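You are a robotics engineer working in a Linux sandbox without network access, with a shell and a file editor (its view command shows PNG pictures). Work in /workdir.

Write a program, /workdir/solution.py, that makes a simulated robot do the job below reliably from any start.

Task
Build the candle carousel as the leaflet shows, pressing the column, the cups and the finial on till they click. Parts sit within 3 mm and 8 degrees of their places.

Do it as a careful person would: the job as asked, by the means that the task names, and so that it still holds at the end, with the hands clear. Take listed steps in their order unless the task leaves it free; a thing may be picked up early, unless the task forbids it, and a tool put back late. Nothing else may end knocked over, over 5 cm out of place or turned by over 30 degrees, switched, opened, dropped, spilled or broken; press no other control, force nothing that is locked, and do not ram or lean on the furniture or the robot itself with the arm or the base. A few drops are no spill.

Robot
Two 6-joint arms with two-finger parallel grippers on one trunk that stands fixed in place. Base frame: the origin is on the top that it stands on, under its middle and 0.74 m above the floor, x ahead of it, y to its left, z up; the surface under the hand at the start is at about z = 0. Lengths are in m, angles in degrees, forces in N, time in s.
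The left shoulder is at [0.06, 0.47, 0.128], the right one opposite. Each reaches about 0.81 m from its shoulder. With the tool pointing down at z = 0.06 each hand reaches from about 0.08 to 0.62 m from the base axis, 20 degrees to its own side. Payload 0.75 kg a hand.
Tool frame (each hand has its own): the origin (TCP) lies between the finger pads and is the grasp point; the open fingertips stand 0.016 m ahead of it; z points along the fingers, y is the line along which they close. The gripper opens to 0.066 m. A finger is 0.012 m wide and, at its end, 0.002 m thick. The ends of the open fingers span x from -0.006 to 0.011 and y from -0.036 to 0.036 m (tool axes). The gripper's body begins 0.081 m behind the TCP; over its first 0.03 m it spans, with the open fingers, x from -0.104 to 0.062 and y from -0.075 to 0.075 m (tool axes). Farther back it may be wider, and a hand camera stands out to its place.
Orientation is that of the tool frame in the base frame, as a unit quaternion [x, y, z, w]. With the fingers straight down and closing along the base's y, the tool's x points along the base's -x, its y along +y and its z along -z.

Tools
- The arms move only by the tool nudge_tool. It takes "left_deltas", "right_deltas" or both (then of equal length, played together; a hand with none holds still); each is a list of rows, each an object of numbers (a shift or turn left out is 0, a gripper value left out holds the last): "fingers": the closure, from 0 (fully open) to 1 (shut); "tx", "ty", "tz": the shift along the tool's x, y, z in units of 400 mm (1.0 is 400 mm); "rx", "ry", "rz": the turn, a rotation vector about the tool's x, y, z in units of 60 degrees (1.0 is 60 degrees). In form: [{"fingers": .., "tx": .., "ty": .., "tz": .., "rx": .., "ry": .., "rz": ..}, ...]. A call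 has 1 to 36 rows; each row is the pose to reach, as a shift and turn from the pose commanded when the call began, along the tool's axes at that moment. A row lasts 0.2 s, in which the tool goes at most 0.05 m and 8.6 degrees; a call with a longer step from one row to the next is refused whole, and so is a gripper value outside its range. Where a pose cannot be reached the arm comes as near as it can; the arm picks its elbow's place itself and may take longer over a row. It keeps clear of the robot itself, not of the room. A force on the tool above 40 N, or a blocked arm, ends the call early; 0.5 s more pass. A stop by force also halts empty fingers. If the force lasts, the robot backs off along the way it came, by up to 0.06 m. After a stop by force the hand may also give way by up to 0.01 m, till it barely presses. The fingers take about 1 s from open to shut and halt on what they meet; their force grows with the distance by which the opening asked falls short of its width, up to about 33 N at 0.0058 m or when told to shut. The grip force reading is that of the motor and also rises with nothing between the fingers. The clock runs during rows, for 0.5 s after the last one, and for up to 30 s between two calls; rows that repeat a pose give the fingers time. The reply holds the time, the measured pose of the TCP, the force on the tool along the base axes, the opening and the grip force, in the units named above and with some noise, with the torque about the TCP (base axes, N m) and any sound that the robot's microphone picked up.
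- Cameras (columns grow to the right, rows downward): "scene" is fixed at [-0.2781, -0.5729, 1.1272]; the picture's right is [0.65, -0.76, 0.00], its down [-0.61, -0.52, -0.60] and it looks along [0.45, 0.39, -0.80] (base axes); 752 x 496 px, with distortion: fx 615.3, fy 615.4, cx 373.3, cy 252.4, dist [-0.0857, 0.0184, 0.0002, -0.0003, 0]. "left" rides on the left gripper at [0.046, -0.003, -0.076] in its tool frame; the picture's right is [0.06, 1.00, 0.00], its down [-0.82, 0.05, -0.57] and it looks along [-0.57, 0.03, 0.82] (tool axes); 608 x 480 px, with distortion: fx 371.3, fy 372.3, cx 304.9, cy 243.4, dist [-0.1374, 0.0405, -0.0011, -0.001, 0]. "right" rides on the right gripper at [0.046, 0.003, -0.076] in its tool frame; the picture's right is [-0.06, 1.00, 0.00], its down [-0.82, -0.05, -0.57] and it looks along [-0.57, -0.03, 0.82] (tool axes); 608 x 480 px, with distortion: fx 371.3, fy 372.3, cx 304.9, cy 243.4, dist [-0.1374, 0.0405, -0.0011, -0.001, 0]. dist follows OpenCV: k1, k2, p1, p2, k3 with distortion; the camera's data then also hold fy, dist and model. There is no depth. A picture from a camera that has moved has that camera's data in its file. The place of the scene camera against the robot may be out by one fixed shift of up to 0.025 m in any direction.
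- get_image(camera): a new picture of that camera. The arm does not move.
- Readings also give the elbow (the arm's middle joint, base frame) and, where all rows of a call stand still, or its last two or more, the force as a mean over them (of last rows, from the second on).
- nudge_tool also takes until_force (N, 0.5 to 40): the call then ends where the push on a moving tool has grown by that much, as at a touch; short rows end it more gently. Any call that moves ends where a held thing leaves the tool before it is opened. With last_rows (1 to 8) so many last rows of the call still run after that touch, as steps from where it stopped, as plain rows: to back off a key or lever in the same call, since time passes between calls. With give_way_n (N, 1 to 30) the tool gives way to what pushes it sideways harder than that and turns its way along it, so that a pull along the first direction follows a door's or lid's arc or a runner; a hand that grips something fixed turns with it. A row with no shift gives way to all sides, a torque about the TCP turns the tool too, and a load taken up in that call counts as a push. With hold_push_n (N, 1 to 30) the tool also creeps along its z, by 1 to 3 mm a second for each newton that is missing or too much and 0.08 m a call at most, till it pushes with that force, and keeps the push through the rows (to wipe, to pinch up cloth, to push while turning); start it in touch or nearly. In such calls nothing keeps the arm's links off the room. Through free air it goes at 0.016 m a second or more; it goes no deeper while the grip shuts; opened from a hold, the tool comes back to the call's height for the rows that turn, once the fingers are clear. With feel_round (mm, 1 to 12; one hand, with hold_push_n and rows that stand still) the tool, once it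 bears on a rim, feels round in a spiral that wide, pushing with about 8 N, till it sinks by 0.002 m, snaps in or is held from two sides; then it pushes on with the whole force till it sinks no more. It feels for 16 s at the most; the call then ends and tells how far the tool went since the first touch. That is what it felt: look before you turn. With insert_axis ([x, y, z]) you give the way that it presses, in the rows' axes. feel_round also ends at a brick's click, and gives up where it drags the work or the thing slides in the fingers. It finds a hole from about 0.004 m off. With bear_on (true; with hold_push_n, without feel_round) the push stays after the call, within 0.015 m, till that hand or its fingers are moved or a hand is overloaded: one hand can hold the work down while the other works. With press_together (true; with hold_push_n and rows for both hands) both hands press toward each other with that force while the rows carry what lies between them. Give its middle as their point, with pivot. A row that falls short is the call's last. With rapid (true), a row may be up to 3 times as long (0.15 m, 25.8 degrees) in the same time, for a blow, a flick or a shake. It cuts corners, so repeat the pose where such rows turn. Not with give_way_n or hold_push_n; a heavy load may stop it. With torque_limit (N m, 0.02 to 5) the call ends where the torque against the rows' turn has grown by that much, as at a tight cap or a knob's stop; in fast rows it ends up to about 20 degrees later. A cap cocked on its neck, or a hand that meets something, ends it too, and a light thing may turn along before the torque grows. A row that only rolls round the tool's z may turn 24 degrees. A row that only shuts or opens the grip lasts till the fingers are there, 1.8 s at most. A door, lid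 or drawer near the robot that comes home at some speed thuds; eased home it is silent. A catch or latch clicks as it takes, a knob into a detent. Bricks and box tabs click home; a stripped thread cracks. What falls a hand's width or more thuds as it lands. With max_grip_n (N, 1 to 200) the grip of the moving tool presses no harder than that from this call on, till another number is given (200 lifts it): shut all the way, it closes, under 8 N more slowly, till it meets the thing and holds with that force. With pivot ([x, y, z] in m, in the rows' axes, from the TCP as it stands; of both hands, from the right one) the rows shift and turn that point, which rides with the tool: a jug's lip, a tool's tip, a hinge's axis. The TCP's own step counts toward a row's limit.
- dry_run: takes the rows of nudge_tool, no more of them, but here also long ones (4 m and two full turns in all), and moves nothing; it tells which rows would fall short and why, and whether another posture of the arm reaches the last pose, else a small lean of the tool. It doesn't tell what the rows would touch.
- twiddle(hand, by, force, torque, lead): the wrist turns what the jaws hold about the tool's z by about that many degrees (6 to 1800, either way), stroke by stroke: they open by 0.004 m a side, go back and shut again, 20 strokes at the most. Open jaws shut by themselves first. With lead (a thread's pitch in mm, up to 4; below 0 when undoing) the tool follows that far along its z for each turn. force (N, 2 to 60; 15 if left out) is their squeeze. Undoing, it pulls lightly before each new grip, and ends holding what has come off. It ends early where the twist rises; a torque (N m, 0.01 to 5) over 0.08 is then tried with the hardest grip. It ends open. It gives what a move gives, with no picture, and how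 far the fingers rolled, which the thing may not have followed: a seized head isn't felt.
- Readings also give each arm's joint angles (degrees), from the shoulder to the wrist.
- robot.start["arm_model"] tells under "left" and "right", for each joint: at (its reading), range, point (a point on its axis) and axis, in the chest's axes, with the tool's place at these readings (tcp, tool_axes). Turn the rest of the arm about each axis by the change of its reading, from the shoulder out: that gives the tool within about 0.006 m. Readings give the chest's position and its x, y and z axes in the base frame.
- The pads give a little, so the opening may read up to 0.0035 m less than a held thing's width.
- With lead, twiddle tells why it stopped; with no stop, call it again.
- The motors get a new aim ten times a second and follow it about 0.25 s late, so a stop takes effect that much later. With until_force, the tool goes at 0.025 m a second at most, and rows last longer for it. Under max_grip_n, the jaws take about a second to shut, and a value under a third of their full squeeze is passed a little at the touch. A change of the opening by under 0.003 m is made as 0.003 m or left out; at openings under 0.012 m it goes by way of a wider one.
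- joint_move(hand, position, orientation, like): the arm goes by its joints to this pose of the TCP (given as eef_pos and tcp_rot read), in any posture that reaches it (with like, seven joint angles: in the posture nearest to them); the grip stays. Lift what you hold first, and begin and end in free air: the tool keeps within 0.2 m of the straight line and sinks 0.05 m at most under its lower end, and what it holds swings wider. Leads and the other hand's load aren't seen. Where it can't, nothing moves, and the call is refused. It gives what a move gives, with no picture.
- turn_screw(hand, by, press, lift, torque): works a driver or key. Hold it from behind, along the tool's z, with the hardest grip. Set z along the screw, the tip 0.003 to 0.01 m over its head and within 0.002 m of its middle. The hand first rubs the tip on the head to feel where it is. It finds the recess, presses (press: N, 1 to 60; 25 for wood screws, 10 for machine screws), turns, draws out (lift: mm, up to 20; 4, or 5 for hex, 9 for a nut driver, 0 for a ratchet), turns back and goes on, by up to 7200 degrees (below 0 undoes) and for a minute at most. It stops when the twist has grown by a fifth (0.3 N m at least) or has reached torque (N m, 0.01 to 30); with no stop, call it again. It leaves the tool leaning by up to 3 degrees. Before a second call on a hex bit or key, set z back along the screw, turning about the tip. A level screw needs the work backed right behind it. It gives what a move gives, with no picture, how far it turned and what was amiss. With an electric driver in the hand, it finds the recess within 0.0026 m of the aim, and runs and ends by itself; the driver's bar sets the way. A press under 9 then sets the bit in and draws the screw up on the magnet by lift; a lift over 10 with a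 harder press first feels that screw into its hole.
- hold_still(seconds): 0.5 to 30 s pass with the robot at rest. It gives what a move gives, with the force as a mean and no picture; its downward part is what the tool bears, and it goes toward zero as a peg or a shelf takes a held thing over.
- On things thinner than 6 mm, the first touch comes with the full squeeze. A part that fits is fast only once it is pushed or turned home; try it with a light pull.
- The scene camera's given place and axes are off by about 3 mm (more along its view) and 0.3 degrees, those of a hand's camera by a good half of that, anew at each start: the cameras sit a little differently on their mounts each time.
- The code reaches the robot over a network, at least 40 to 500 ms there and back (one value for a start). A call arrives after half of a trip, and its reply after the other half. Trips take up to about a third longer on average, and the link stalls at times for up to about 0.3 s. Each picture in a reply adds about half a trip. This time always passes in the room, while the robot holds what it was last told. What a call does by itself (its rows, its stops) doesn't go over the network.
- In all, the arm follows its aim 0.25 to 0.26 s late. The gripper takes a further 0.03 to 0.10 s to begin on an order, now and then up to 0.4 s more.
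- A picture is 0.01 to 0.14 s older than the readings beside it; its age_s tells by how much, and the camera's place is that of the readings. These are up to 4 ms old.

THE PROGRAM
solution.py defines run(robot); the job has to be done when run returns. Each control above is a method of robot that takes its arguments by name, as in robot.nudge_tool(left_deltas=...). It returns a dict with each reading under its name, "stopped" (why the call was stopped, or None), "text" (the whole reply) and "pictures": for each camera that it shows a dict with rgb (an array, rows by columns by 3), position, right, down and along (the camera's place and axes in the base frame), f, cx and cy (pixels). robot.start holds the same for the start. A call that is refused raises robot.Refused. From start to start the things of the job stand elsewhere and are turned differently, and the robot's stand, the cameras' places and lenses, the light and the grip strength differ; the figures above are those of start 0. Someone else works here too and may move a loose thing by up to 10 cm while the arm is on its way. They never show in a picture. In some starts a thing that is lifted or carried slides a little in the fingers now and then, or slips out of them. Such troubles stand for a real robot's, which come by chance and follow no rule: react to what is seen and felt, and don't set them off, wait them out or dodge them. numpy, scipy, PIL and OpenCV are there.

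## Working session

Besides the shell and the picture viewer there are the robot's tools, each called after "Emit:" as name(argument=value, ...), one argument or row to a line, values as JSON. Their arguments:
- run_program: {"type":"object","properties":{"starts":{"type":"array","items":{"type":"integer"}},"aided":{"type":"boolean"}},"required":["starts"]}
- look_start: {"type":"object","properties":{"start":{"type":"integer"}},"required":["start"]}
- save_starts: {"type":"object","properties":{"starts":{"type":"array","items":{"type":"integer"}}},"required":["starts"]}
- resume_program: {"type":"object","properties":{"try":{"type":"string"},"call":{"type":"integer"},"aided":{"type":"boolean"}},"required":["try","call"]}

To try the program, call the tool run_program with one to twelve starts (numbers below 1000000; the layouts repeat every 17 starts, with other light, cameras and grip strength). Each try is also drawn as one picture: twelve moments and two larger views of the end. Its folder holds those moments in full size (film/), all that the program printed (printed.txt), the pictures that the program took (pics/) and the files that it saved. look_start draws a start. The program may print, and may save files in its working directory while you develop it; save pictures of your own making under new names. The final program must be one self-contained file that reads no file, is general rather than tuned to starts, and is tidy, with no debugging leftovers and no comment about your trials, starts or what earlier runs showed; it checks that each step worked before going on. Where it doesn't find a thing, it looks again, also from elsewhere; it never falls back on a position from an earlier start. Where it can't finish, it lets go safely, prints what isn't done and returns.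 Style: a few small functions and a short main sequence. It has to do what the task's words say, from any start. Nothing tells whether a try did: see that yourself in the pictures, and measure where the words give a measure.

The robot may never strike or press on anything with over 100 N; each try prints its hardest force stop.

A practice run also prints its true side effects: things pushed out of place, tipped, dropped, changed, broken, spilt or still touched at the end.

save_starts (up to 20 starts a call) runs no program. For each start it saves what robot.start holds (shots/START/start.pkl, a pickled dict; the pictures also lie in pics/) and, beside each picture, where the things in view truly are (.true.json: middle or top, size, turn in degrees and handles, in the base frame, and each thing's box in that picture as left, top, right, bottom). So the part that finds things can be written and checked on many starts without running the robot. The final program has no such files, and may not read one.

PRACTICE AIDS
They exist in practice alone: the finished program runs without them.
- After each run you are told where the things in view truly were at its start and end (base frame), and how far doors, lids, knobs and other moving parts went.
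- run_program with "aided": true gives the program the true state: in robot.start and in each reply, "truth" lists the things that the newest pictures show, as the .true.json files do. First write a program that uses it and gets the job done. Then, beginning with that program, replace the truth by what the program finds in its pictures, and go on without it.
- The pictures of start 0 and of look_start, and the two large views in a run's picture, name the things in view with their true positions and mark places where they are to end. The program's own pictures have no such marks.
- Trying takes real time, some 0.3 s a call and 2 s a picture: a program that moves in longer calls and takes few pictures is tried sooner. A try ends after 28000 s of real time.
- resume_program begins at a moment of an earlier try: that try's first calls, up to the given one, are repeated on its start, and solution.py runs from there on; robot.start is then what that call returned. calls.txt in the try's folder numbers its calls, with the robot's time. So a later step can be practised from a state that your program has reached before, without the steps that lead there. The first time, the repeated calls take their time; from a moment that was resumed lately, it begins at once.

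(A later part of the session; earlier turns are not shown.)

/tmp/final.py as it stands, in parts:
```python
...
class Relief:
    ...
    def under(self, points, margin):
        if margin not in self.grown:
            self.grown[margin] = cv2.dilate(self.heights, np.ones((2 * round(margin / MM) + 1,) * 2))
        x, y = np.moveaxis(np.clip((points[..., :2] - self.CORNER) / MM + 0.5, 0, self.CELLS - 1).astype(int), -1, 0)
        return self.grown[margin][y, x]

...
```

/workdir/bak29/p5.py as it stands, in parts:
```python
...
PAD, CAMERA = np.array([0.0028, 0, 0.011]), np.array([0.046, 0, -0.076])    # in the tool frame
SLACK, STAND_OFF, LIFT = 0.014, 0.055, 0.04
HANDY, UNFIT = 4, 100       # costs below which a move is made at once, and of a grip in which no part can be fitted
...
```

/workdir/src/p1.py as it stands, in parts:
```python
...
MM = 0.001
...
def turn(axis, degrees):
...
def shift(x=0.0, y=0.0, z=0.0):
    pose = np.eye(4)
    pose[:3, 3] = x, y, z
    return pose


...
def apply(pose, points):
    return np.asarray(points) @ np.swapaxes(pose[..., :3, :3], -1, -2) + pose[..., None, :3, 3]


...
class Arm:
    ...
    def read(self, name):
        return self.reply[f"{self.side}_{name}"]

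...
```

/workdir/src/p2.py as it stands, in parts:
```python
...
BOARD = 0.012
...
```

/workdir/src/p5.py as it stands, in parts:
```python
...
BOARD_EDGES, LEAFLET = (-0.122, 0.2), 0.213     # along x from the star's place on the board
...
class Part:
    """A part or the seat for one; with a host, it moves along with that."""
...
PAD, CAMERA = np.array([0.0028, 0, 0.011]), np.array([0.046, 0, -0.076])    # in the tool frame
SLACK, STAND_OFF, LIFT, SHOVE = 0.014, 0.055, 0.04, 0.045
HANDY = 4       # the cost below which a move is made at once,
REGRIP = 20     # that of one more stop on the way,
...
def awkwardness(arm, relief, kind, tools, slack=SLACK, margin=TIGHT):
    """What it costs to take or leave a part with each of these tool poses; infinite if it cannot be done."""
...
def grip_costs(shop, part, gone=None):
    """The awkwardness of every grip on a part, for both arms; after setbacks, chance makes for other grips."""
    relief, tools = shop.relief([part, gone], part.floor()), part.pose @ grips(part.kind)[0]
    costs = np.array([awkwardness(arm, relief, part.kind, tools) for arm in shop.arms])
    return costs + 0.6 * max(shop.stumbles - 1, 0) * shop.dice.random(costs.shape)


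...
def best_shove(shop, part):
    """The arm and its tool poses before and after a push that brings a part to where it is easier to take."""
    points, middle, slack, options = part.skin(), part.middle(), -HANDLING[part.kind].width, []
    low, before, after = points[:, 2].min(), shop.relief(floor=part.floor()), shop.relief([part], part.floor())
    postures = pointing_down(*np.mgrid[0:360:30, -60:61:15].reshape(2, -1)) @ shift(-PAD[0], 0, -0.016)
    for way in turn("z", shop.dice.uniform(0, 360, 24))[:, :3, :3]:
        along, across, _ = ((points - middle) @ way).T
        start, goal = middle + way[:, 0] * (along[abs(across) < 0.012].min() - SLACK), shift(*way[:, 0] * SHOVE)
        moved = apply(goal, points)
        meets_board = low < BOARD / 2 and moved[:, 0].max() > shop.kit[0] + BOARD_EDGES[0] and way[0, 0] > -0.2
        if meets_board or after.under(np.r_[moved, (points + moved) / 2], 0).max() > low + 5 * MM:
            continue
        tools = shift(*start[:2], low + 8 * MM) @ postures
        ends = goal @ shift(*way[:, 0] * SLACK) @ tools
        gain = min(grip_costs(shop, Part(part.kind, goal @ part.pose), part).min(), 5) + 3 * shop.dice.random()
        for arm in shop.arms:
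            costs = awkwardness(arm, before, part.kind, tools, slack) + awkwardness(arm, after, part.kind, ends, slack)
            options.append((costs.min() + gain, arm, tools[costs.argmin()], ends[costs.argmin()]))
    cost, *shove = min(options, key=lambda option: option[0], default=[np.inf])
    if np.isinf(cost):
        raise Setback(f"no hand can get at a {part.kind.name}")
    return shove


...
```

```bash
cd /workdir/src; python - <<'E'
s=open('p5.py').read()
a=s.index('    for way in turn("z", shop.dice'); b=s.index('    cost, *shove = min(options')
s=s[:a]+'''    for bearing, length in shop.dice.uniform([0, 0.025], [360, 0.1], (50, 2)):
        way = turn("z", bearing)[:3, :3]
        along, across, _ = ((points - middle) @ way).T
        start, goal = middle + way[:, 0] * (along[abs(across) < 0.012].min() - SLACK), shift(*way[:, 0] * length)
        swept = np.concatenate(np.linspace(points, apply(goal, points), 5)[1:])
        meets_board = low < BOARD / 2 and swept[:, 0].max() > shop.kit[0] + BOARD_EDGES[0] and way[0, 0] > -0.2
        if meets_board or after.under(swept, 0).max() > low + 5 * MM:
            continue
        tools = shift(*start[:2], low + 8 * MM) @ postures
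        ends = goal @ shift(*way[:, 0] * SLACK) @ tools
        then = min(grip_costs(shop, Part(part.kind, goal @ part.pose), part).min() + 20 * length, REGRIP)
        for arm in shop.arms:
            costs = awkwardness(arm, before, part.kind, tools, slack) + awkwardness(arm, after, part.kind, ends, slack)
            options.append((costs.min() + then, arm, tools[costs.argmin()], ends[costs.argmin()]))
'''+s[b:]
s=s.replace('SLACK, STAND_OFF, LIFT, SHOVE = 0.014, 0.055, 0.04, 0.045','SLACK, STAND_OFF, LIFT = 0.014, 0.055, 0.04')
open('p5.py','w').write(s)
E
export OMP_NUM_THREADS=1; HARD=1 timeout 570 python t45.py 029_start403 859 vane 1 12
```

```text
[ 427. -142.] t90@175:! shove[ 61. -53.]t30! shove[-27. -38.]t15! shove[ 58. -59.]t0! shove[24. 60.]t15! R-60>t3 TURN-90 R30 OK 37s
[159. 110.] t90@-53:! shove[-63. -28.]t15! L-90>t90 L68>t3 L30 OK 19s
[193.  -1.] t90@152:! shove[-14.  38.]t30! L60>t3 L30 OK 11s
[450. -99.] t90@71:! shove[45. 36.]t30!!x shove[30. 30.]t30!!x!x!x shove[ 2. 40.]t30!!x!x FAIL 22s
[185. -75.] t90@-121:! shove[-30.  65.]t30! shove[-3. 41.]t45!!x!x!x!x!x shove[ 13. -40.]t0! shove[-50.  26.]t45! FAIL 70s
[ 214. -140.] t90@113:! shove[ 34. -21.]t15! shove[-21. -35.]t30! shove[-41.   7.]t45! R75>t3 R30 OK 33s
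[195.  19.] t90@-102:! shove[-17. -39.]t30! shove[-19.  35.]t30! shove[-38. -24.]t15! R75>t3 R30 OK 20s
[180. -86.] t90@-144:! shove[-25.  31.]t30! shove[-39.  72.]t30! shove[  7. -69.]t30! shove[-26. 100.]t15! shove[-20. -34.]t45! shove[ 5. 73.]t45! shove[-26. -29.]t15! shove[ 45. -76.]t45! shove[-25.  79.]t30! FAIL 58s
[195. -69.] t90@7:! shove[-11.  57.]t45! shove[ 2. 66.]t30!!x shove[-15. -37.]t45! shove[  -6. -100.]t15! shove[-21. -84.]t15! shove[-52.  -7.]t45! L90>t90 L75>t3 L30 OK 43s
[511. -18.] t90@20:!!x!x!x!x!x!x!x!x!x FAIL 23s
[504. 116.] t90@-149:!!x shove[ 29. -36.]t15! L-75>t90 L68>t3 L30 OK 17s
[ 196. -145.] t90@151:! shove[-44.  -6.]t45! R-75>t90 R-60>t3 R30 OK 18s
8 of 12
```

```bash
cd /workdir; ls; ls src; wc -l src/p*.py; cat src/mk.py; cat src/x8.py; cat src/x3.py; cat src/dbg.py; cat src/fin.py
```

```text
bak29
dev
ins
lsall.py
pics
runs
shots
solution.py
src
st
start0
sy
bak25
dbg.py
dr.py
e1.py
ed.py
fin.py
ld.py
mk.py
p1.py
p2.py
p2a.py
p3.py
p3_old.py
p4.py
p5.py
p5_old.py
p5_v2.py
p6.py
p6_v2.py
p7.py
pk.py
plot.py
t1.py
t10.py
t11.py
t12.py
t13.py
t14.py
t15.py
t16.py
t17.py
t18.py
t19.py
t2.py
t20.py
t21.py
t22.py
t23.py
t24.py
t25.py
t26.py
t27.py
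t28.py
t29.py
t3.py
t30.py
t31.py
t32.py
t33.py
t34.py
t35.py
t36.py
t37.py
t38.py
t39.py
t4.py
t40.py
t41.py
t42.py
t43.py
t44.py
t45.py
t46.py
t5.py
t6.py
t7.py
t8.py
t9.py
x1.py
x2.py
x3.py
x4.py
x6.py
x7.py
x8.py
   319 src/p1.py
    97 src/p2.py
    85 src/p2a.py
   259 src/p3.py
   213 src/p3_old.py
   176 src/p4.py
   371 src/p5.py
   406 src/p5_old.py
   220 src/p5_v2.py
   383 src/p6.py
   252 src/p6_v2.py
   142 src/p7.py
    13 src/pk.py
    11 src/plot.py
  2947 total
import sys,pickle
from ld import *
s=''.join(open(f'/workdir/src/{n}.py').read() for n in ['p1','p2','p3','p4','p5','p6','p7','dbg',sys.argv[1]])
if len(sys.argv)>2:
    d=[e[2] for e in loadlog(sys.argv[2]) if e[1]=='checkpoint' and e[0]==int(sys.argv[3])][0]
    d=with_slots(full(),sys.argv[2],d)
    s=s.replace('RESUME = None','RESUME = '+repr(pickle.dumps(d)),1)
open('/workdir/solution.py','w').write(s); compile(s,'s','exec')
RESUME = None
_take_stock, _travel, _take = take_stock, travel, take
DROPS, COUNT = {}, {}
def take_stock(shop):
    global RESUME
    if RESUME: restore(shop, pickle.loads(RESUME)); RESUME = None
    elif shop.built: checkpoint(shop); LOG[-1][2]['setback'] = True
    if not STATE.pop('skip', False): _take_stock(shop); checkpoint(shop)
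def take(shop, arm, part, grip):
    _take(shop, arm, part, grip)
    if not shop.stumbles:
        COUNT[part.kind] = COUNT.get(part.kind, 0) + 1
        STATE['drop'] = DROPS.pop((part.kind, COUNT[part.kind]), None)
def travel(arm, relief, goal):
    share = arm.load and STATE.pop('drop', None)
    if not share: return _travel(arm, relief, goal)
    arm.follow = lambda path, **k: Arm.follow(arm, path[:max(1, int(share * len(path)))])
    try: _travel(arm, relief, goal)
    finally: del arm.follow
    say('DROP', arm.load.kind.name, show(arm.tool() @ arm.load.pose))
    arm.set_opening(HANDLING[arm.load.kind].width + 0.012)
    raise Setback(f'dropped {arm.load.kind.name}')
def run(robot):
    rng = np.random.default_rng(int(abs(np.sum(robot.start['left_eef_pos']) * 1e6)))
    early = [(COLUMN, 1), (CUP, 2), (CUP, 5), (CANDLE, 3), (CANDLE, 5), (HUB, 1), (HUB, 1)][rng.integers(7)]
    for key in [early, (VANE, int(rng.integers(1, 4))), (VANE, int(rng.integers(5, 7))), (FINIAL, int(rng.integers(1, 3)))]: DROPS[key] = rng.uniform(0.15, 1)
    try:
        robot = Spy(robot); shop, troubles = Workshop(robot), (Setback, robot.Refused)
        while True:
            try: take_stock(shop); build(shop); break
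            except troubles as trouble:
                say('SETBACK', trouble); shop.stumbles += 1
                if 'dropped' in str(trouble): print(trouble)
            if shop.stumbles >= 8:
                seats = next(s for s in shop.steps if shop.free(s)); seat = shop.free(seats)[0]; kind = seat.kind
                print('GIVEN UP', kind.name); say('GIVEN UP', kind.name)
                if kind not in (CANDLE, VANE) or any(a.load for a in shop.arms): break
                seats.remove(seat); STOCK[kind] -= 1; shop.stumbles = 0
                for p in [p for p in shop.loose if p.kind is kind and tilt(p.pose) > 20][:1]: shop.loose.remove(p); shop.racks += p.pieces()
        finish(shop, troubles)
    except Exception: say(traceback.format_exc()[-900:]); print('CRASH')
    finally: save()
RESUME = None
_run, _take_stock = run, take_stock
def take_stock(shop):
    global RESUME
    if RESUME: restore(shop, pickle.loads(RESUME)); RESUME = None
    elif shop.built: checkpoint(shop); LOG[-1][2]['setback'] = True
    if not STATE.pop('skip', False): _take_stock(shop); checkpoint(shop)
def run(robot):
    try: _run(Spy(robot))
    except Exception: say(traceback.format_exc()[-900:]); print('CRASH')
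    finally: save()


# ---------------------------------------------------------------- dev only
import pickle, time, os, traceback, sys
np.set_printoptions(precision=1, suppress=True, linewidth=220)
LOG = []
STATE = dict(n=0, t=0.0)
def say(*a, draw=None):
    open('say.txt', 'a').write(f"[{STATE['n']} {STATE['t']:.0f}s] " + ' '.join(map(str, a)) + '\n')
    if draw: LOG.append((draw[0].n, 'draw', dict(kind=draw[1].name, pose=draw[2].copy(), text=' '.join(map(str, a[:3]))), None))
def show(T):
    return f"{(T[:3,3]*1000).round(1)} t{tilt(T):.1f}@{heading(T[:,2]):.0f} y{heading(T[:,0]):.1f}"
class Spy:
    def __init__(s, robot):
        s.r = robot; s.start = robot.start
        if not {'left', 'right'} <= set(robot.start.get('pictures', {})):
            fake = dict(position=[0, 0, 0], right=[1, 0, 0], down=[0, 1, 0], along=[0, 0, 1])
            s.start = {**robot.hold_still(seconds=0.5), 'pictures': dict(left=fake, right=fake)}
        s.Refused = robot.Refused; s.truth = robot.start.get('truth')
    def __getattr__(s, name):
        def f(**kw):
            STATE['n'] += 1
            r = getattr(s.r, name)(**kw)
            if 'time' in r: STATE['t'] = r['time']
            if r.get('truth'): s.truth = r['truth']
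            extra = [l for l in r['text'].split('\n') if l and not l.startswith(('time', 'left_', 'right_', 'chest', 'left joints', 'right joints', 'stops so far'))]
            if name != 'get_image' and (extra or r['stopped']): say('NOTE', name, r['stopped'] or '', extra)
            LOG.append((STATE['n'], name, kw, {k: v for k, v in r.items() if k not in ('pictures', 'text', 'arm_model')}))
            return r
        return f
_look = Arm.look
def look(self):
    v = _look(self); v.n = STATE['n']
    LOG.append((STATE['n'], 'view', dict(side=self.side, pose=v.pose.copy(), given=v.given, errors=self.errors.copy(), mount=self.mount, jaws=self.jaws, tool=self.tool(), opening=self.read('opening'), tag=STATE.get('tag')), None))
    return v
Arm.look = look
_send = Arm.send
def send(self, *a, **k):
    _send(self, *a, **k)
    LOG.append((STATE['n'], 'sent', dict(side=self.side, aim=self.aim.copy(), q=self.joints(), ideal=self.ideal_aim(self.joints()), by=sys._getframe(1).f_code.co_name), None))
Arm.send = send
def save(): pickle.dump(LOG, open('log.pkl', 'wb'))
def checkpoint(shop):
    seats = sum(shop.steps, [])
    d = dict(arms=[{k: v for k, v in a.__dict__.items() if k not in ('robot', 'reply', 'load')} for a in shop.arms], kit=shop.kit, racks=shop.racks, slots=[p.pose for p in shop.slots],
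             loose=[(p.kind.name, p.pose) for p in shop.loose], star=shop.star.pose, busy=shop.busy and shop.busy.side,
             built=[(i, p.offset) for i, p in enumerate(seats) if p in shop.built], n=STATE['n'], t=STATE['t'],
             loads=[a.load and (a.load.kind.name, a.load.pose) for a in shop.arms], stumbles=shop.stumbles)
    LOG.append((STATE['n'], 'checkpoint', pickle.loads(pickle.dumps(d)), None)); say('checkpoint'); save()
KINDS = {k.name: k for k in (STAR, SLOT, COLUMN, CUP, CANDLE, HUB, VANE, FINIAL)}
def restore(shop, d):
    for a, s, l in zip(shop.arms, d['arms'], d.get('loads', [None, None])): a.__dict__.update(s); a.rising = a.rising.astype(bool); a.load = l and Part(KINDS[l[0]], l[1])
    if 'jaws' not in d['arms'][0]: shop.arms[0].jaws = shift(0.00005, 0.00055, 0); shop.arms[1].jaws = shift(0.00146, 0, 0.00058)
    shop.slots = [Part(SLOT, p) for p in d.get('slots', [])]
    shop.kit, shop.racks = d['kit'], d['racks']; shop.star.pose = d['star']; shop.built = [shop.star]
    shop.loose = [Part(KINDS[k], p) for k, p in d['loose']]; shop.busy = {a.side: a for a in shop.arms}.get(d['busy'])
    STATE['n'] = d['n'] + 1; seats = sum(shop.steps, []); shop.stumbles = d.get('stumbles', 0); STATE['skip'] = not d.get('setback')
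    for i, off in d['built']: seats[i].offset = seats[i].offset if seats[i].kind is VANE else off; shop.built.append(seats[i])
"""Builds the final file: p1..p7 without the development lines."""
import re,sys
s=''.join(open(f'/workdir/src/{n}.py').read() for n in ['p1','p2','p3','p4','p5','p6','p7'])
s=''.join(l for l in s.splitlines(True) if not re.match(r'\s*(say|checkpoint)\(',l))
compile(s,'s','exec')
open(sys.argv[1] if len(sys.argv)>1 else '/workdir/solution.py','w').write(s)
print(len(s.splitlines()),'lines')
for i,l in enumerate(s.splitlines(),1):
    if len(l)>120: print(i,len(l),l.strip()[:70])
```

```bash
cd /workdir/src; cat p5.py
```

```text
# ------------------------------------------------------------ the workshop

STOCK = {COLUMN: 1, CUP: 5, CANDLE: 5, HUB: 1, VANE: 6, FINIAL: 1}
BOARD_EDGES, LEAFLET = (-0.122, 0.2), 0.213     # along x from the star's place on the board
RACK_TOP = 0.0407                               # height of the slots in the vanes' racks
DROOP = 2.6                                     # how far a vane hangs in its hole, and the hub tips under a push


class Part:
    """A part or the seat for one; with a host, it moves along with that."""

    def __init__(self, kind, offset, host=None):
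        self.kind, self.offset, self.host = kind, offset, host

    @property
    def pose(self):
        return self.host.pose @ self.offset if self.host else self.offset

    @pose.setter
    def pose(self, pose):
        self.offset = inv(self.host.pose) @ pose if self.host else pose

    def middle(self):
        return apply(self.pose, [self.kind.middle])[0]

    def pieces(self):
        return placed(self.pose, self.kind.pieces + self.kind.bright)

    def skin(self):
        return apply(self.pose, self.kind.skin)

    def floor(self):
        """The height that the fingers have to keep clear of; by a thin vane they may graze the table."""
        return min(BOARD, self.skin()[:, 2].min()) - TIGHT * (self.kind is VANE)

    def rides_on(self, other):
        return self is other or (self.host is not None and self.host.rides_on(other))


def leaflet_steps(star):
    """The seats on the star base, step by step."""
    column = Part(COLUMN, shift(z=0.022), star)
    cups = [Part(CUP, shift(*top[:2], 0.022), star) for top in PIN_TOPS[1:]]
    hub = Part(HUB, shift(z=0.152), column)
    return [[column], cups, [Part(CANDLE, shift(z=0.0135), cup) for cup in cups], [hub],
            [Part(VANE, hole @ turn("y", DROOP), hub) for hole in HUB_HOLES], [Part(FINIAL, shift(z=0.034), hub)]]


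def loose_part(kind, pose):
    """A part at this pose; a round one is turned so that its y axis is level."""
    levelled = shift(*pose[:3, 3]) @ turn("z", heading(pose[:, 2])) @ turn("y", tilt(pose))
    return Part(kind, pose if kind.period else levelled)


def racks_under(parts):
    """The racks that hold the rows of standing candles and vanes."""
    standing = [part for part in parts if part.kind in (CANDLE, VANE) and tilt(part.pose) < 20]
    racks = []
    for one, other in itertools.combinations(standing, 2):
        along = (other.pose - one.pose)[:2, 3]
        if one.kind is other.kind and norm(along) < 0.07:
            corners = box((-24, norm(along) / MM + 24), (-24, 24), (0, 38))
            racks.append(apply(shift(*one.pose[:2, 3]) @ turn("z", heading(along)), corners))
    return racks


def slots_under(parts):
    """The rack slots that hold the standing vanes."""
    return [Part(SLOT, shift(*part.pose[:2, 3], RACK_TOP) @ turn("z", heading(part.pose[:, 0])))
            for part in parts if part.kind is VANE and tilt(part.pose) < 20]


class Workshop:
    """The two arms and all that is known of the things on the table."""

    def __init__(self, robot):
        self.arms, self.busy = [Arm(robot, "left"), Arm(robot, "right")], None
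        self.star = Part(STAR, np.eye(4))
        self.steps = leaflet_steps(self.star)
        self.loose, self.built, self.racks, self.slots = [], [], [], []
        self.kit = np.array([0.26, 0])      # where the star stood at first
        self.trouble_spot, self.stumbles, self.dice = None, 0, np.random.default_rng(0)

    def pieces(self, without=()):
        parts = [part for part in self.loose + self.built if part not in without]
        return self.racks + [piece for part in parts for piece in part.pieces()]

    def relief(self, without=(), floor=BOARD):
        return Relief(self.pieces(without), floor, self.kit[0] + LEAFLET)

    def lookout(self):
        """A relief that leaves room for things which are not known, or not where they were."""
        towers = [ring(0.05, part.skin()[:, 2].max(), 12) + [*part.middle()[:2], 0] for part in self.built]
        return Relief(towers + self.pieces(), 0.11, self.kit[0] + LEAFLET)

    def use(self, arm):
        """Parks the other arm, so that only one at a time is over the work."""
        if self.busy not in (arm, None):
            travel(self.busy, self.relief(), PARKED)
            arm.aim_known = False       # a stop of one arm shifts the aims of both
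        self.busy = arm

    def look(self, point, skip=0, side=None):
        """Takes a picture of a point with an empty hand, by preference the one on that side."""
        arm = min(self.arms, key=lambda arm: (arm.load is not None, arm.sign * (side or point[1])))
        self.use(arm)
        return look_at(arm, self.lookout(), point, 0.3, skip)

    def missing(self, kind):
        return STOCK[kind] - sum(part.kind is kind for part in self.loose + self.built + [
            arm.load for arm in self.arms if arm.load])

    def free(self, seats):
        return [seat for seat in seats if seat not in self.built]

    def stands(self, kind):
        """The empty rack slots, in which a vane can stand upright to be gripped anew."""
        return [Part(VANE, turn("z", yaw) @ turn("y", DROOP), slot) for yaw in (0, 180) for slot in self.slots
                if kind is VANE and all(norm((slot.pose - part.pose)[:3, 3]) > 0.015 for part in self.loose)]

    def due(self, kind):
        """The loose parts to go on with: those that lie amiss on the star base come first, and so do the vanes
        for the arm with the longer way, which needs room in the fan."""
        parts, (x, y) = [part for part in self.loose if part.kind is kind], self.star.pose[:2, 3]
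        amiss = [part for part in parts if norm(part.pose[:2, 3] - [x, y]) < 0.1 and part.pose[2, 3] > 0.028]
        far = [part for part in parts if kind is VANE and (part.pose[1, 3] - y) * y < 0 and tilt(part.pose) < 20]
        return (amiss or far or parts) if self.stumbles % 3 < 2 else parts


def search_spots(shop):
    """Points to look at and from which side, those round the place of the last trouble first."""
    spots = [np.array([x, shop.kit[1] + y, 0.03]) for y in (0.07, 0.2, 0.33, -0.07, -0.2, -0.33, -0.44)
             for x in shop.kit[0] + np.array([-0.09, 0.11])]
    if shop.trouble_spot is not None:
        near = np.r_[shop.trouble_spot[:2], 0.03]
        yield from [(near, 0), (near, 3)]
        spots.sort(key=lambda spot: norm(spot - near))
    for skip, spot in itertools.product(range(3), spots):
        yield spot + [0.02 * skip, 0.04 * (skip % 2), 0], skip


def search(shop):
    """Looks over the table, from other sides if need be, till no part is missing."""
    views, found, known = [], {kind: [] for kind in STOCK if shop.missing(kind)}, list(shop.loose)
    for spot, skip in search_spots(shop):
        if len(views) != 1 and not any(shop.missing(kind) for kind in found):
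            return
        with contextlib.suppress(Setback):
            views.append(shop.look(spot, skip))
            for piece in [piece for part in known + shop.built[1:] for piece in part.pieces()]:
                views[-1].hide(piece)
            shop.loose = list(known)
            for kind in found:
                found[kind] += sightings(views[-1], kind, kind.rests)
                for floor in (0.009, 0.035) if skip or shop.trouble_spot is not None else ():
                    found[kind] += sightings(views[-1], kind, kind.tumbles, floor)
                for part in [loose_part(kind, pose) for pose in confirmed(views, kind, found[kind])]:
                    if shop.missing(kind) and part.middle()[0] < shop.kit[0] + LEAFLET + 0.02 and all(
                            norm(part.middle() - other.middle()) > 0.02 for other in shop.loose + shop.built[1:]):
                        shop.loose.append(part)
            say("search", spot, skip, [kind.name for kind in found if shop.missing(kind)], [show(p.pose) for p in shop.loose[len(known):]] if known else "")


# ------------------------------------------------------------ choosing moves

@dataclass
class Handling:
    """How a kind of part is taken and fitted."""
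    holds: tuple        # millimetres along its axis where the pads take it, and ahead of the tool's origin
    width: float        # its thickness there
    leans: tuple        # angles between the fingers and its axis at which it can be fitted, the best first
    entry: float        # how far above its seat it first touches
    inside: float       # and below which it has surely found its hole
    pushes: tuple       # newtons that are added to the touch: outside the hole and in it
    clicks: bool = False


LEANS = (0, -15, 15, -30, 30, -45, 45, -60, 60)
HANDLING = {
    COLUMN: Handling(((80, 7), (88, 7), (80, 10), (92, 10), (68, 10), (105, 10)), 0.018,
                     (-60, -52, -68, -45, -76, -85), 0.014, 0.01, (5, 45), True),
    CUP: Handling(((24, 9), (5, 10)), 0.0214, LEANS[:7], 0.008, 0.0062, (10, 45), True),
    CANDLE: Handling(((50, 8), (50, 15)), 0.014, LEANS, 0.0155, 0.01, (2.5, 5)),
    HUB: Handling(((28, 9),), 0.018, LEANS[:7], 0.028, 0.02, (2.5, 7.5)),
    VANE: Handling(((19.5, 11), (19, 15)), 0.011, LEANS + (-68, 68, -75, 75), 0.016, 0.0105, (2.5, 7.5)),
    FINIAL: Handling(((18.2, 10),), 0.022, LEANS + (-52, 52, -68, 68), 0.008, 0.0045, (2.5, 2.5), True),
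}
PAD, CAMERA = np.array([0.0028, 0, 0.011]), np.array([0.046, 0, -0.076])    # in the tool frame
SLACK, STAND_OFF, LIFT = 0.014, 0.055, 0.04
HANDY = 4       # the cost below which a move is made at once,
REGRIP = 20     # that of one more stop on the way,
UNFIT = 100     # and that of a grip in which a part cannot be fitted


def fingers_fit(kind, tool):
    points = apply(tool, np.concatenate(both_fingers(skin([FINGER], 2 * MM), HANDLING[kind].width + 3 * MM)))
    hulls = [ConvexHull(piece).equations for piece in kind.pieces]
    return all((points @ hull[:, :3].T + hull[:, 3]).max(1).min() > 0 for hull in hulls)


@functools.cache
def grips(kind):
    """Tool poses in a part's frame, by hold and lean, then by turns that look the same, then by the others.

    Their ranks are worse where the camera looks along the part's axis or a vane's blade hides its peg."""
    how, tools, ranks = HANDLING[kind], [], []
    spins = np.arange(0, 360, 90 if kind is VANE else 15).reshape(int(360 / (kind.period or 15)), -1)
    for (number, (height, depth)), lean in itertools.product(enumerate(how.holds), {*how.leans, *range(-165, 181, 15)}):
        tools.append(shift(z=height * MM) @ pointing_down(spins, lean) @ shift(-PAD[0], 0, -depth * MM))
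        x, y, z = apply(tools[-1][0], [CAMERA])[:, 0].T
        blind = np.clip(1.5 - np.hypot(x, y) / abs(z) / 0.25, 0, 1)
        rank = 0.15 * number + (0.1 * how.leans.index(lean) if lean in how.leans else UNFIT)
        rank += 3 * np.maximum(blind, x > 0.01) if kind is VANE else 0.7 * blind
        ranks.append(np.where([fingers_fit(kind, tool) for tool in tools[-1][0]], rank, np.inf))
    usable = np.isfinite(ranks).any(1)
    return np.array(tools)[usable], np.array(ranks)[usable]


def awkwardness(arm, relief, kind, tools, slack=SLACK, margin=TIGHT):
    """What it costs to take or leave a part with each of these tool poses; infinite if it cannot be done."""
    shape, tools, opening = tools.shape[:-2], tools.reshape(-1, 4, 4), HANDLING[kind].width + slack
    joints = arm.solve(tools)
    usable, room = abs(tools[:, 2, 1]) < 0.35, np.full(joints.shape, np.inf)
    for poses in (tools, tools @ shift(z=-0.02), tools @ shift(z=-STAND_OFF), shift(z=LIFT) @ tools):
        angles = arm.solve(poses)
        usable[usable] = relief.admits(arm, angles[usable], opening, margin)
        usable &= abs(angles - joints).max(1) < 40
        room = np.minimum(room, np.minimum(angles - JOINT_RANGE[0], JOINT_RANGE[1] - angles))
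    costs = np.maximum(0, 1 - room / [10, 10, 20, 60, 20, 15]) ** 2 @ [1, 1, 2.5, 1, 1, 1] + 6 * abs(tools[:, 2, 1])
    costs += 2 * (room.min(1) < 4)
    for more, cost in [(4 * MM, 0.8), (8 * MM, 0.4)]:
        costs[usable] += cost * ~relief.admits(arm, arm.solve(shift(z=more) @ tools[usable]), opening, more)
    return np.where(usable, costs, np.inf).reshape(shape)


def grip_costs(shop, part, gone=None):
    """The awkwardness of every grip on a part, for both arms; after setbacks, chance makes for other grips."""
    relief, tools = shop.relief([part, gone], part.floor()), part.pose @ grips(part.kind)[0]
    costs = np.array([awkwardness(arm, relief, part.kind, tools) for arm in shop.arms])
    return costs + 0.6 * max(shop.stumbles - 1, 0) * shop.dice.random(costs.shape)


def placing_costs(shop, arm, place):
    """The awkwardness of leaving the load at a place as it is held, for its turns that look the same; and those."""
    spins = turn("z", np.arange(0, 360, place.kind.period or 5))
    relief, tools = shop.relief(floor=place.floor()), place.pose @ spins @ inv(arm.load.pose)
    return np.minimum(awkwardness(arm, relief, place.kind, tools),
                      awkwardness(arm, relief, place.kind, tools, SLACK / 3, 0) + 1), spins


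def best_move(kind, taking, leaving, fitting=True):
    """The cost, arm number and grip of the handiest way to bring a part from one place to another."""
    tools, ranks = grips(kind)
    ranks = np.where(np.isfinite(ranks) & (not fitting), 0, np.where(ranks < UNFIT, ranks, np.inf))
    costs = taking + (leaving.min(2) + ranks)[:, :, None]
    best = np.unravel_index(costs.argmin(), costs.shape)
    return costs[best], best[0], tools[best[1:]]


def resting_places(shop, part):
    """Free places on the board where a part could be laid down, in random order but the roomy ones first."""
    kind, relief = part.kind, shop.relief([part], 0)
    for margin in [2 * ROOMY] * 1200 + [ROOMY] * (6000 if kind is COLUMN else 600):
        x, y, yaw = shop.dice.uniform([BOARD_EDGES[0], -0.3, 0], [BOARD_EDGES[1], 0.3, 360])
        rest = kind.tumbles[shop.dice.integers(len(kind.tumbles))]
        place = loose_part(kind, shift(*shop.kit + [x, y], BOARD) @ at_rest(kind, rest, yaw))
        span = place.skin()[:, 0] - shop.kit[0]
        if (BOARD_EDGES[0] + margin < span.min() and span.max() < BOARD_EDGES[1] - margin
                and relief.under(place.skin(), margin).max() < 0.005):
            yield place


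def detour(shop, later, part, seat, to_beat):
    """The first move of the best way to a part's seat that leads over places where it is gripped anew.

    later is the workshop as it will be when the part goes on. Gives the place, the arm's number and the grip."""
    kind, taking, leaving = part.kind, grip_costs(shop, part), grip_costs(later, seat)
    places = itertools.chain(shop.stands(kind), resting_places(later, part)) if np.isfinite(taking).any() else ()
    moves, stops, firsts, rests = [], [], [], []
    for place in itertools.islice(places, 120):
        costs, fitting = grip_costs(later, place, part), place.host is not None
        first, *move = best_move(kind, taking, costs if later is shop else grip_costs(shop, place, part), fitting)
        moves.append((place, *move))
        stops.append((costs, fitting))
        firsts.append(first + 3 * norm(place.middle() - part.middle()) + (not fitting))
        rests.append(best_move(kind, costs, leaving)[0])
        if np.sum(np.add(firsts, rests) < REGRIP) > 11:
            break
    if min(np.add(firsts, rests), default=0) > REGRIP and to_beat > REGRIP:
        hops = np.array([[best_move(kind, one, *other)[0] + REGRIP for other in stops] for one, _ in stops])
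        for _ in range(3):
            rests = np.minimum(rests, (hops + rests).min(1))
    totals = np.add(firsts, rests)
    say("detour", min(totals, default=np.inf), to_beat, len(totals))
    return moves[totals.argmin()] if min(totals, default=np.inf) < to_beat else None


def next_move(shop, seats):
    """Picks a loose part, where it goes, the arm's number and the grip; the hardest move comes first.

    Gives None if the parts lie so that no hand can bring one there."""
    kind = seats[0].kind
    parts = shop.due(kind)
    if not parts:
        raise Setback(f"no {kind.name} is to be seen")
    taking, leaving = [grip_costs(shop, part) for part in parts], [grip_costs(shop, seat) for seat in seats]
    moves = [[best_move(kind, one, other) for other in leaving] for one in taking]
    costs = np.minimum([[move[0] for move in row] for row in moves], UNFIT)
    pairs = zip(*linear_sum_assignment(costs))
    for p, s in sorted(pairs, key=lambda pair: (kind is VANE and costs[pair] > HANDY, -costs[pair])):
        if move := costs[p, s] > HANDY and detour(shop, shop, parts[p], seats[s], costs[p, s] + 1):
            return parts[p], *move
        if costs[p, s] < UNFIT:
            return parts[p], seats[s], *moves[p][s][1:]
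    if not shop.stumbles or np.isinf(leaving).all():
        raise Setback(f"no hand can bring a {kind.name} to its seat")


def best_shove(shop, part):
    """The arm and its tool poses before and after a push that brings a part to where it is easier to take."""
    points, middle, slack, options = part.skin(), part.middle(), -HANDLING[part.kind].width, []
    low, before, after = points[:, 2].min(), shop.relief(floor=part.floor()), shop.relief([part], part.floor())
    postures = pointing_down(*np.mgrid[0:360:30, -60:61:15].reshape(2, -1)) @ shift(-PAD[0], 0, -0.016)
    for bearing, length in shop.dice.uniform([0, 0.025], [360, 0.1], (50, 2)):
        way = turn("z", bearing)[:3, :3]
        along, across, _ = ((points - middle) @ way).T
        start, goal = middle + way[:, 0] * (along[abs(across) < 0.012].min() - SLACK), shift(*way[:, 0] * length)
        swept = np.concatenate(np.linspace(points, apply(goal, points), 5)[1:])
        meets_board = low < BOARD / 2 and swept[:, 0].max() > shop.kit[0] + BOARD_EDGES[0] and way[0, 0] > -0.2
        if meets_board or after.under(swept, 0).max() > low + 5 * MM:
            continue
        tools = shift(*start[:2], low + 8 * MM) @ postures
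        ends = goal @ shift(*way[:, 0] * SLACK) @ tools
        then = min(grip_costs(shop, Part(part.kind, goal @ part.pose), part).min() + 20 * length, REGRIP)
        for arm in shop.arms:
            costs = awkwardness(arm, before, part.kind, tools, slack) + awkwardness(arm, after, part.kind, ends, slack)
            options.append((costs.min() + then, arm, tools[costs.argmin()], ends[costs.argmin()]))
    cost, *shove = min(options, key=lambda option: option[0], default=[np.inf])
    if np.isinf(cost):
        raise Setback(f"no hand can get at a {part.kind.name}")
    return shove


def finial_moves(shop):
    """A move that brings the finial to a handier place, if the fan or the leaflet would be in the way later."""
    *steps, vanes, (seat,) = shop.steps
    later, between = copy.copy(shop), [Part(VANE, turn("z", 30) @ vane.offset, vane.host) for vane in vanes]
    later.built = [shop.star] + sum(steps, vanes) + between
    for part in shop.due(FINIAL):
        cost = best_move(FINIAL, grip_costs(later, part), grip_costs(later, seat))[0]
        if move := cost > HANDY and detour(shop, later, part, seat, min(cost + 1, REGRIP)):
            yield part, *move


def fan_turn(shop, seats):
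    """By how much the hub has to be turned for a vane to go in handily."""
    hub, offset, costs = seats[0].host, seats[0].host.offset, {}
    holding = [arm for arm in shop.arms if arm.load and arm.load.kind is VANE]
    taking = [grip_costs(shop, part) for part in shop.due(VANE) if not holding]
    for angle in sorted(range(-180, 180, 15), key=abs):
        hub.offset = offset @ turn("z", angle)
        leaving = np.min([grip_costs(shop, seat) for seat in seats], axis=0) if taking else None
        costs[angle] = min([best_move(VANE, one, leaving)[0] for one in taking] + [UNFIT] + [
            placing_costs(shop, arm, seat)[0].min() for arm in holding for seat in seats])
        if costs[0] < HANDY:
            break
    hub.offset = offset
    risks = {angle: min(max(costs.get(wrap(angle + step), 0) for step in (-15, 15)), 10) for angle in costs}
    return min(costs, key=lambda angle: costs[angle] + abs(angle) / 90 + bool(angle) * 0.3 * risks[angle])
```

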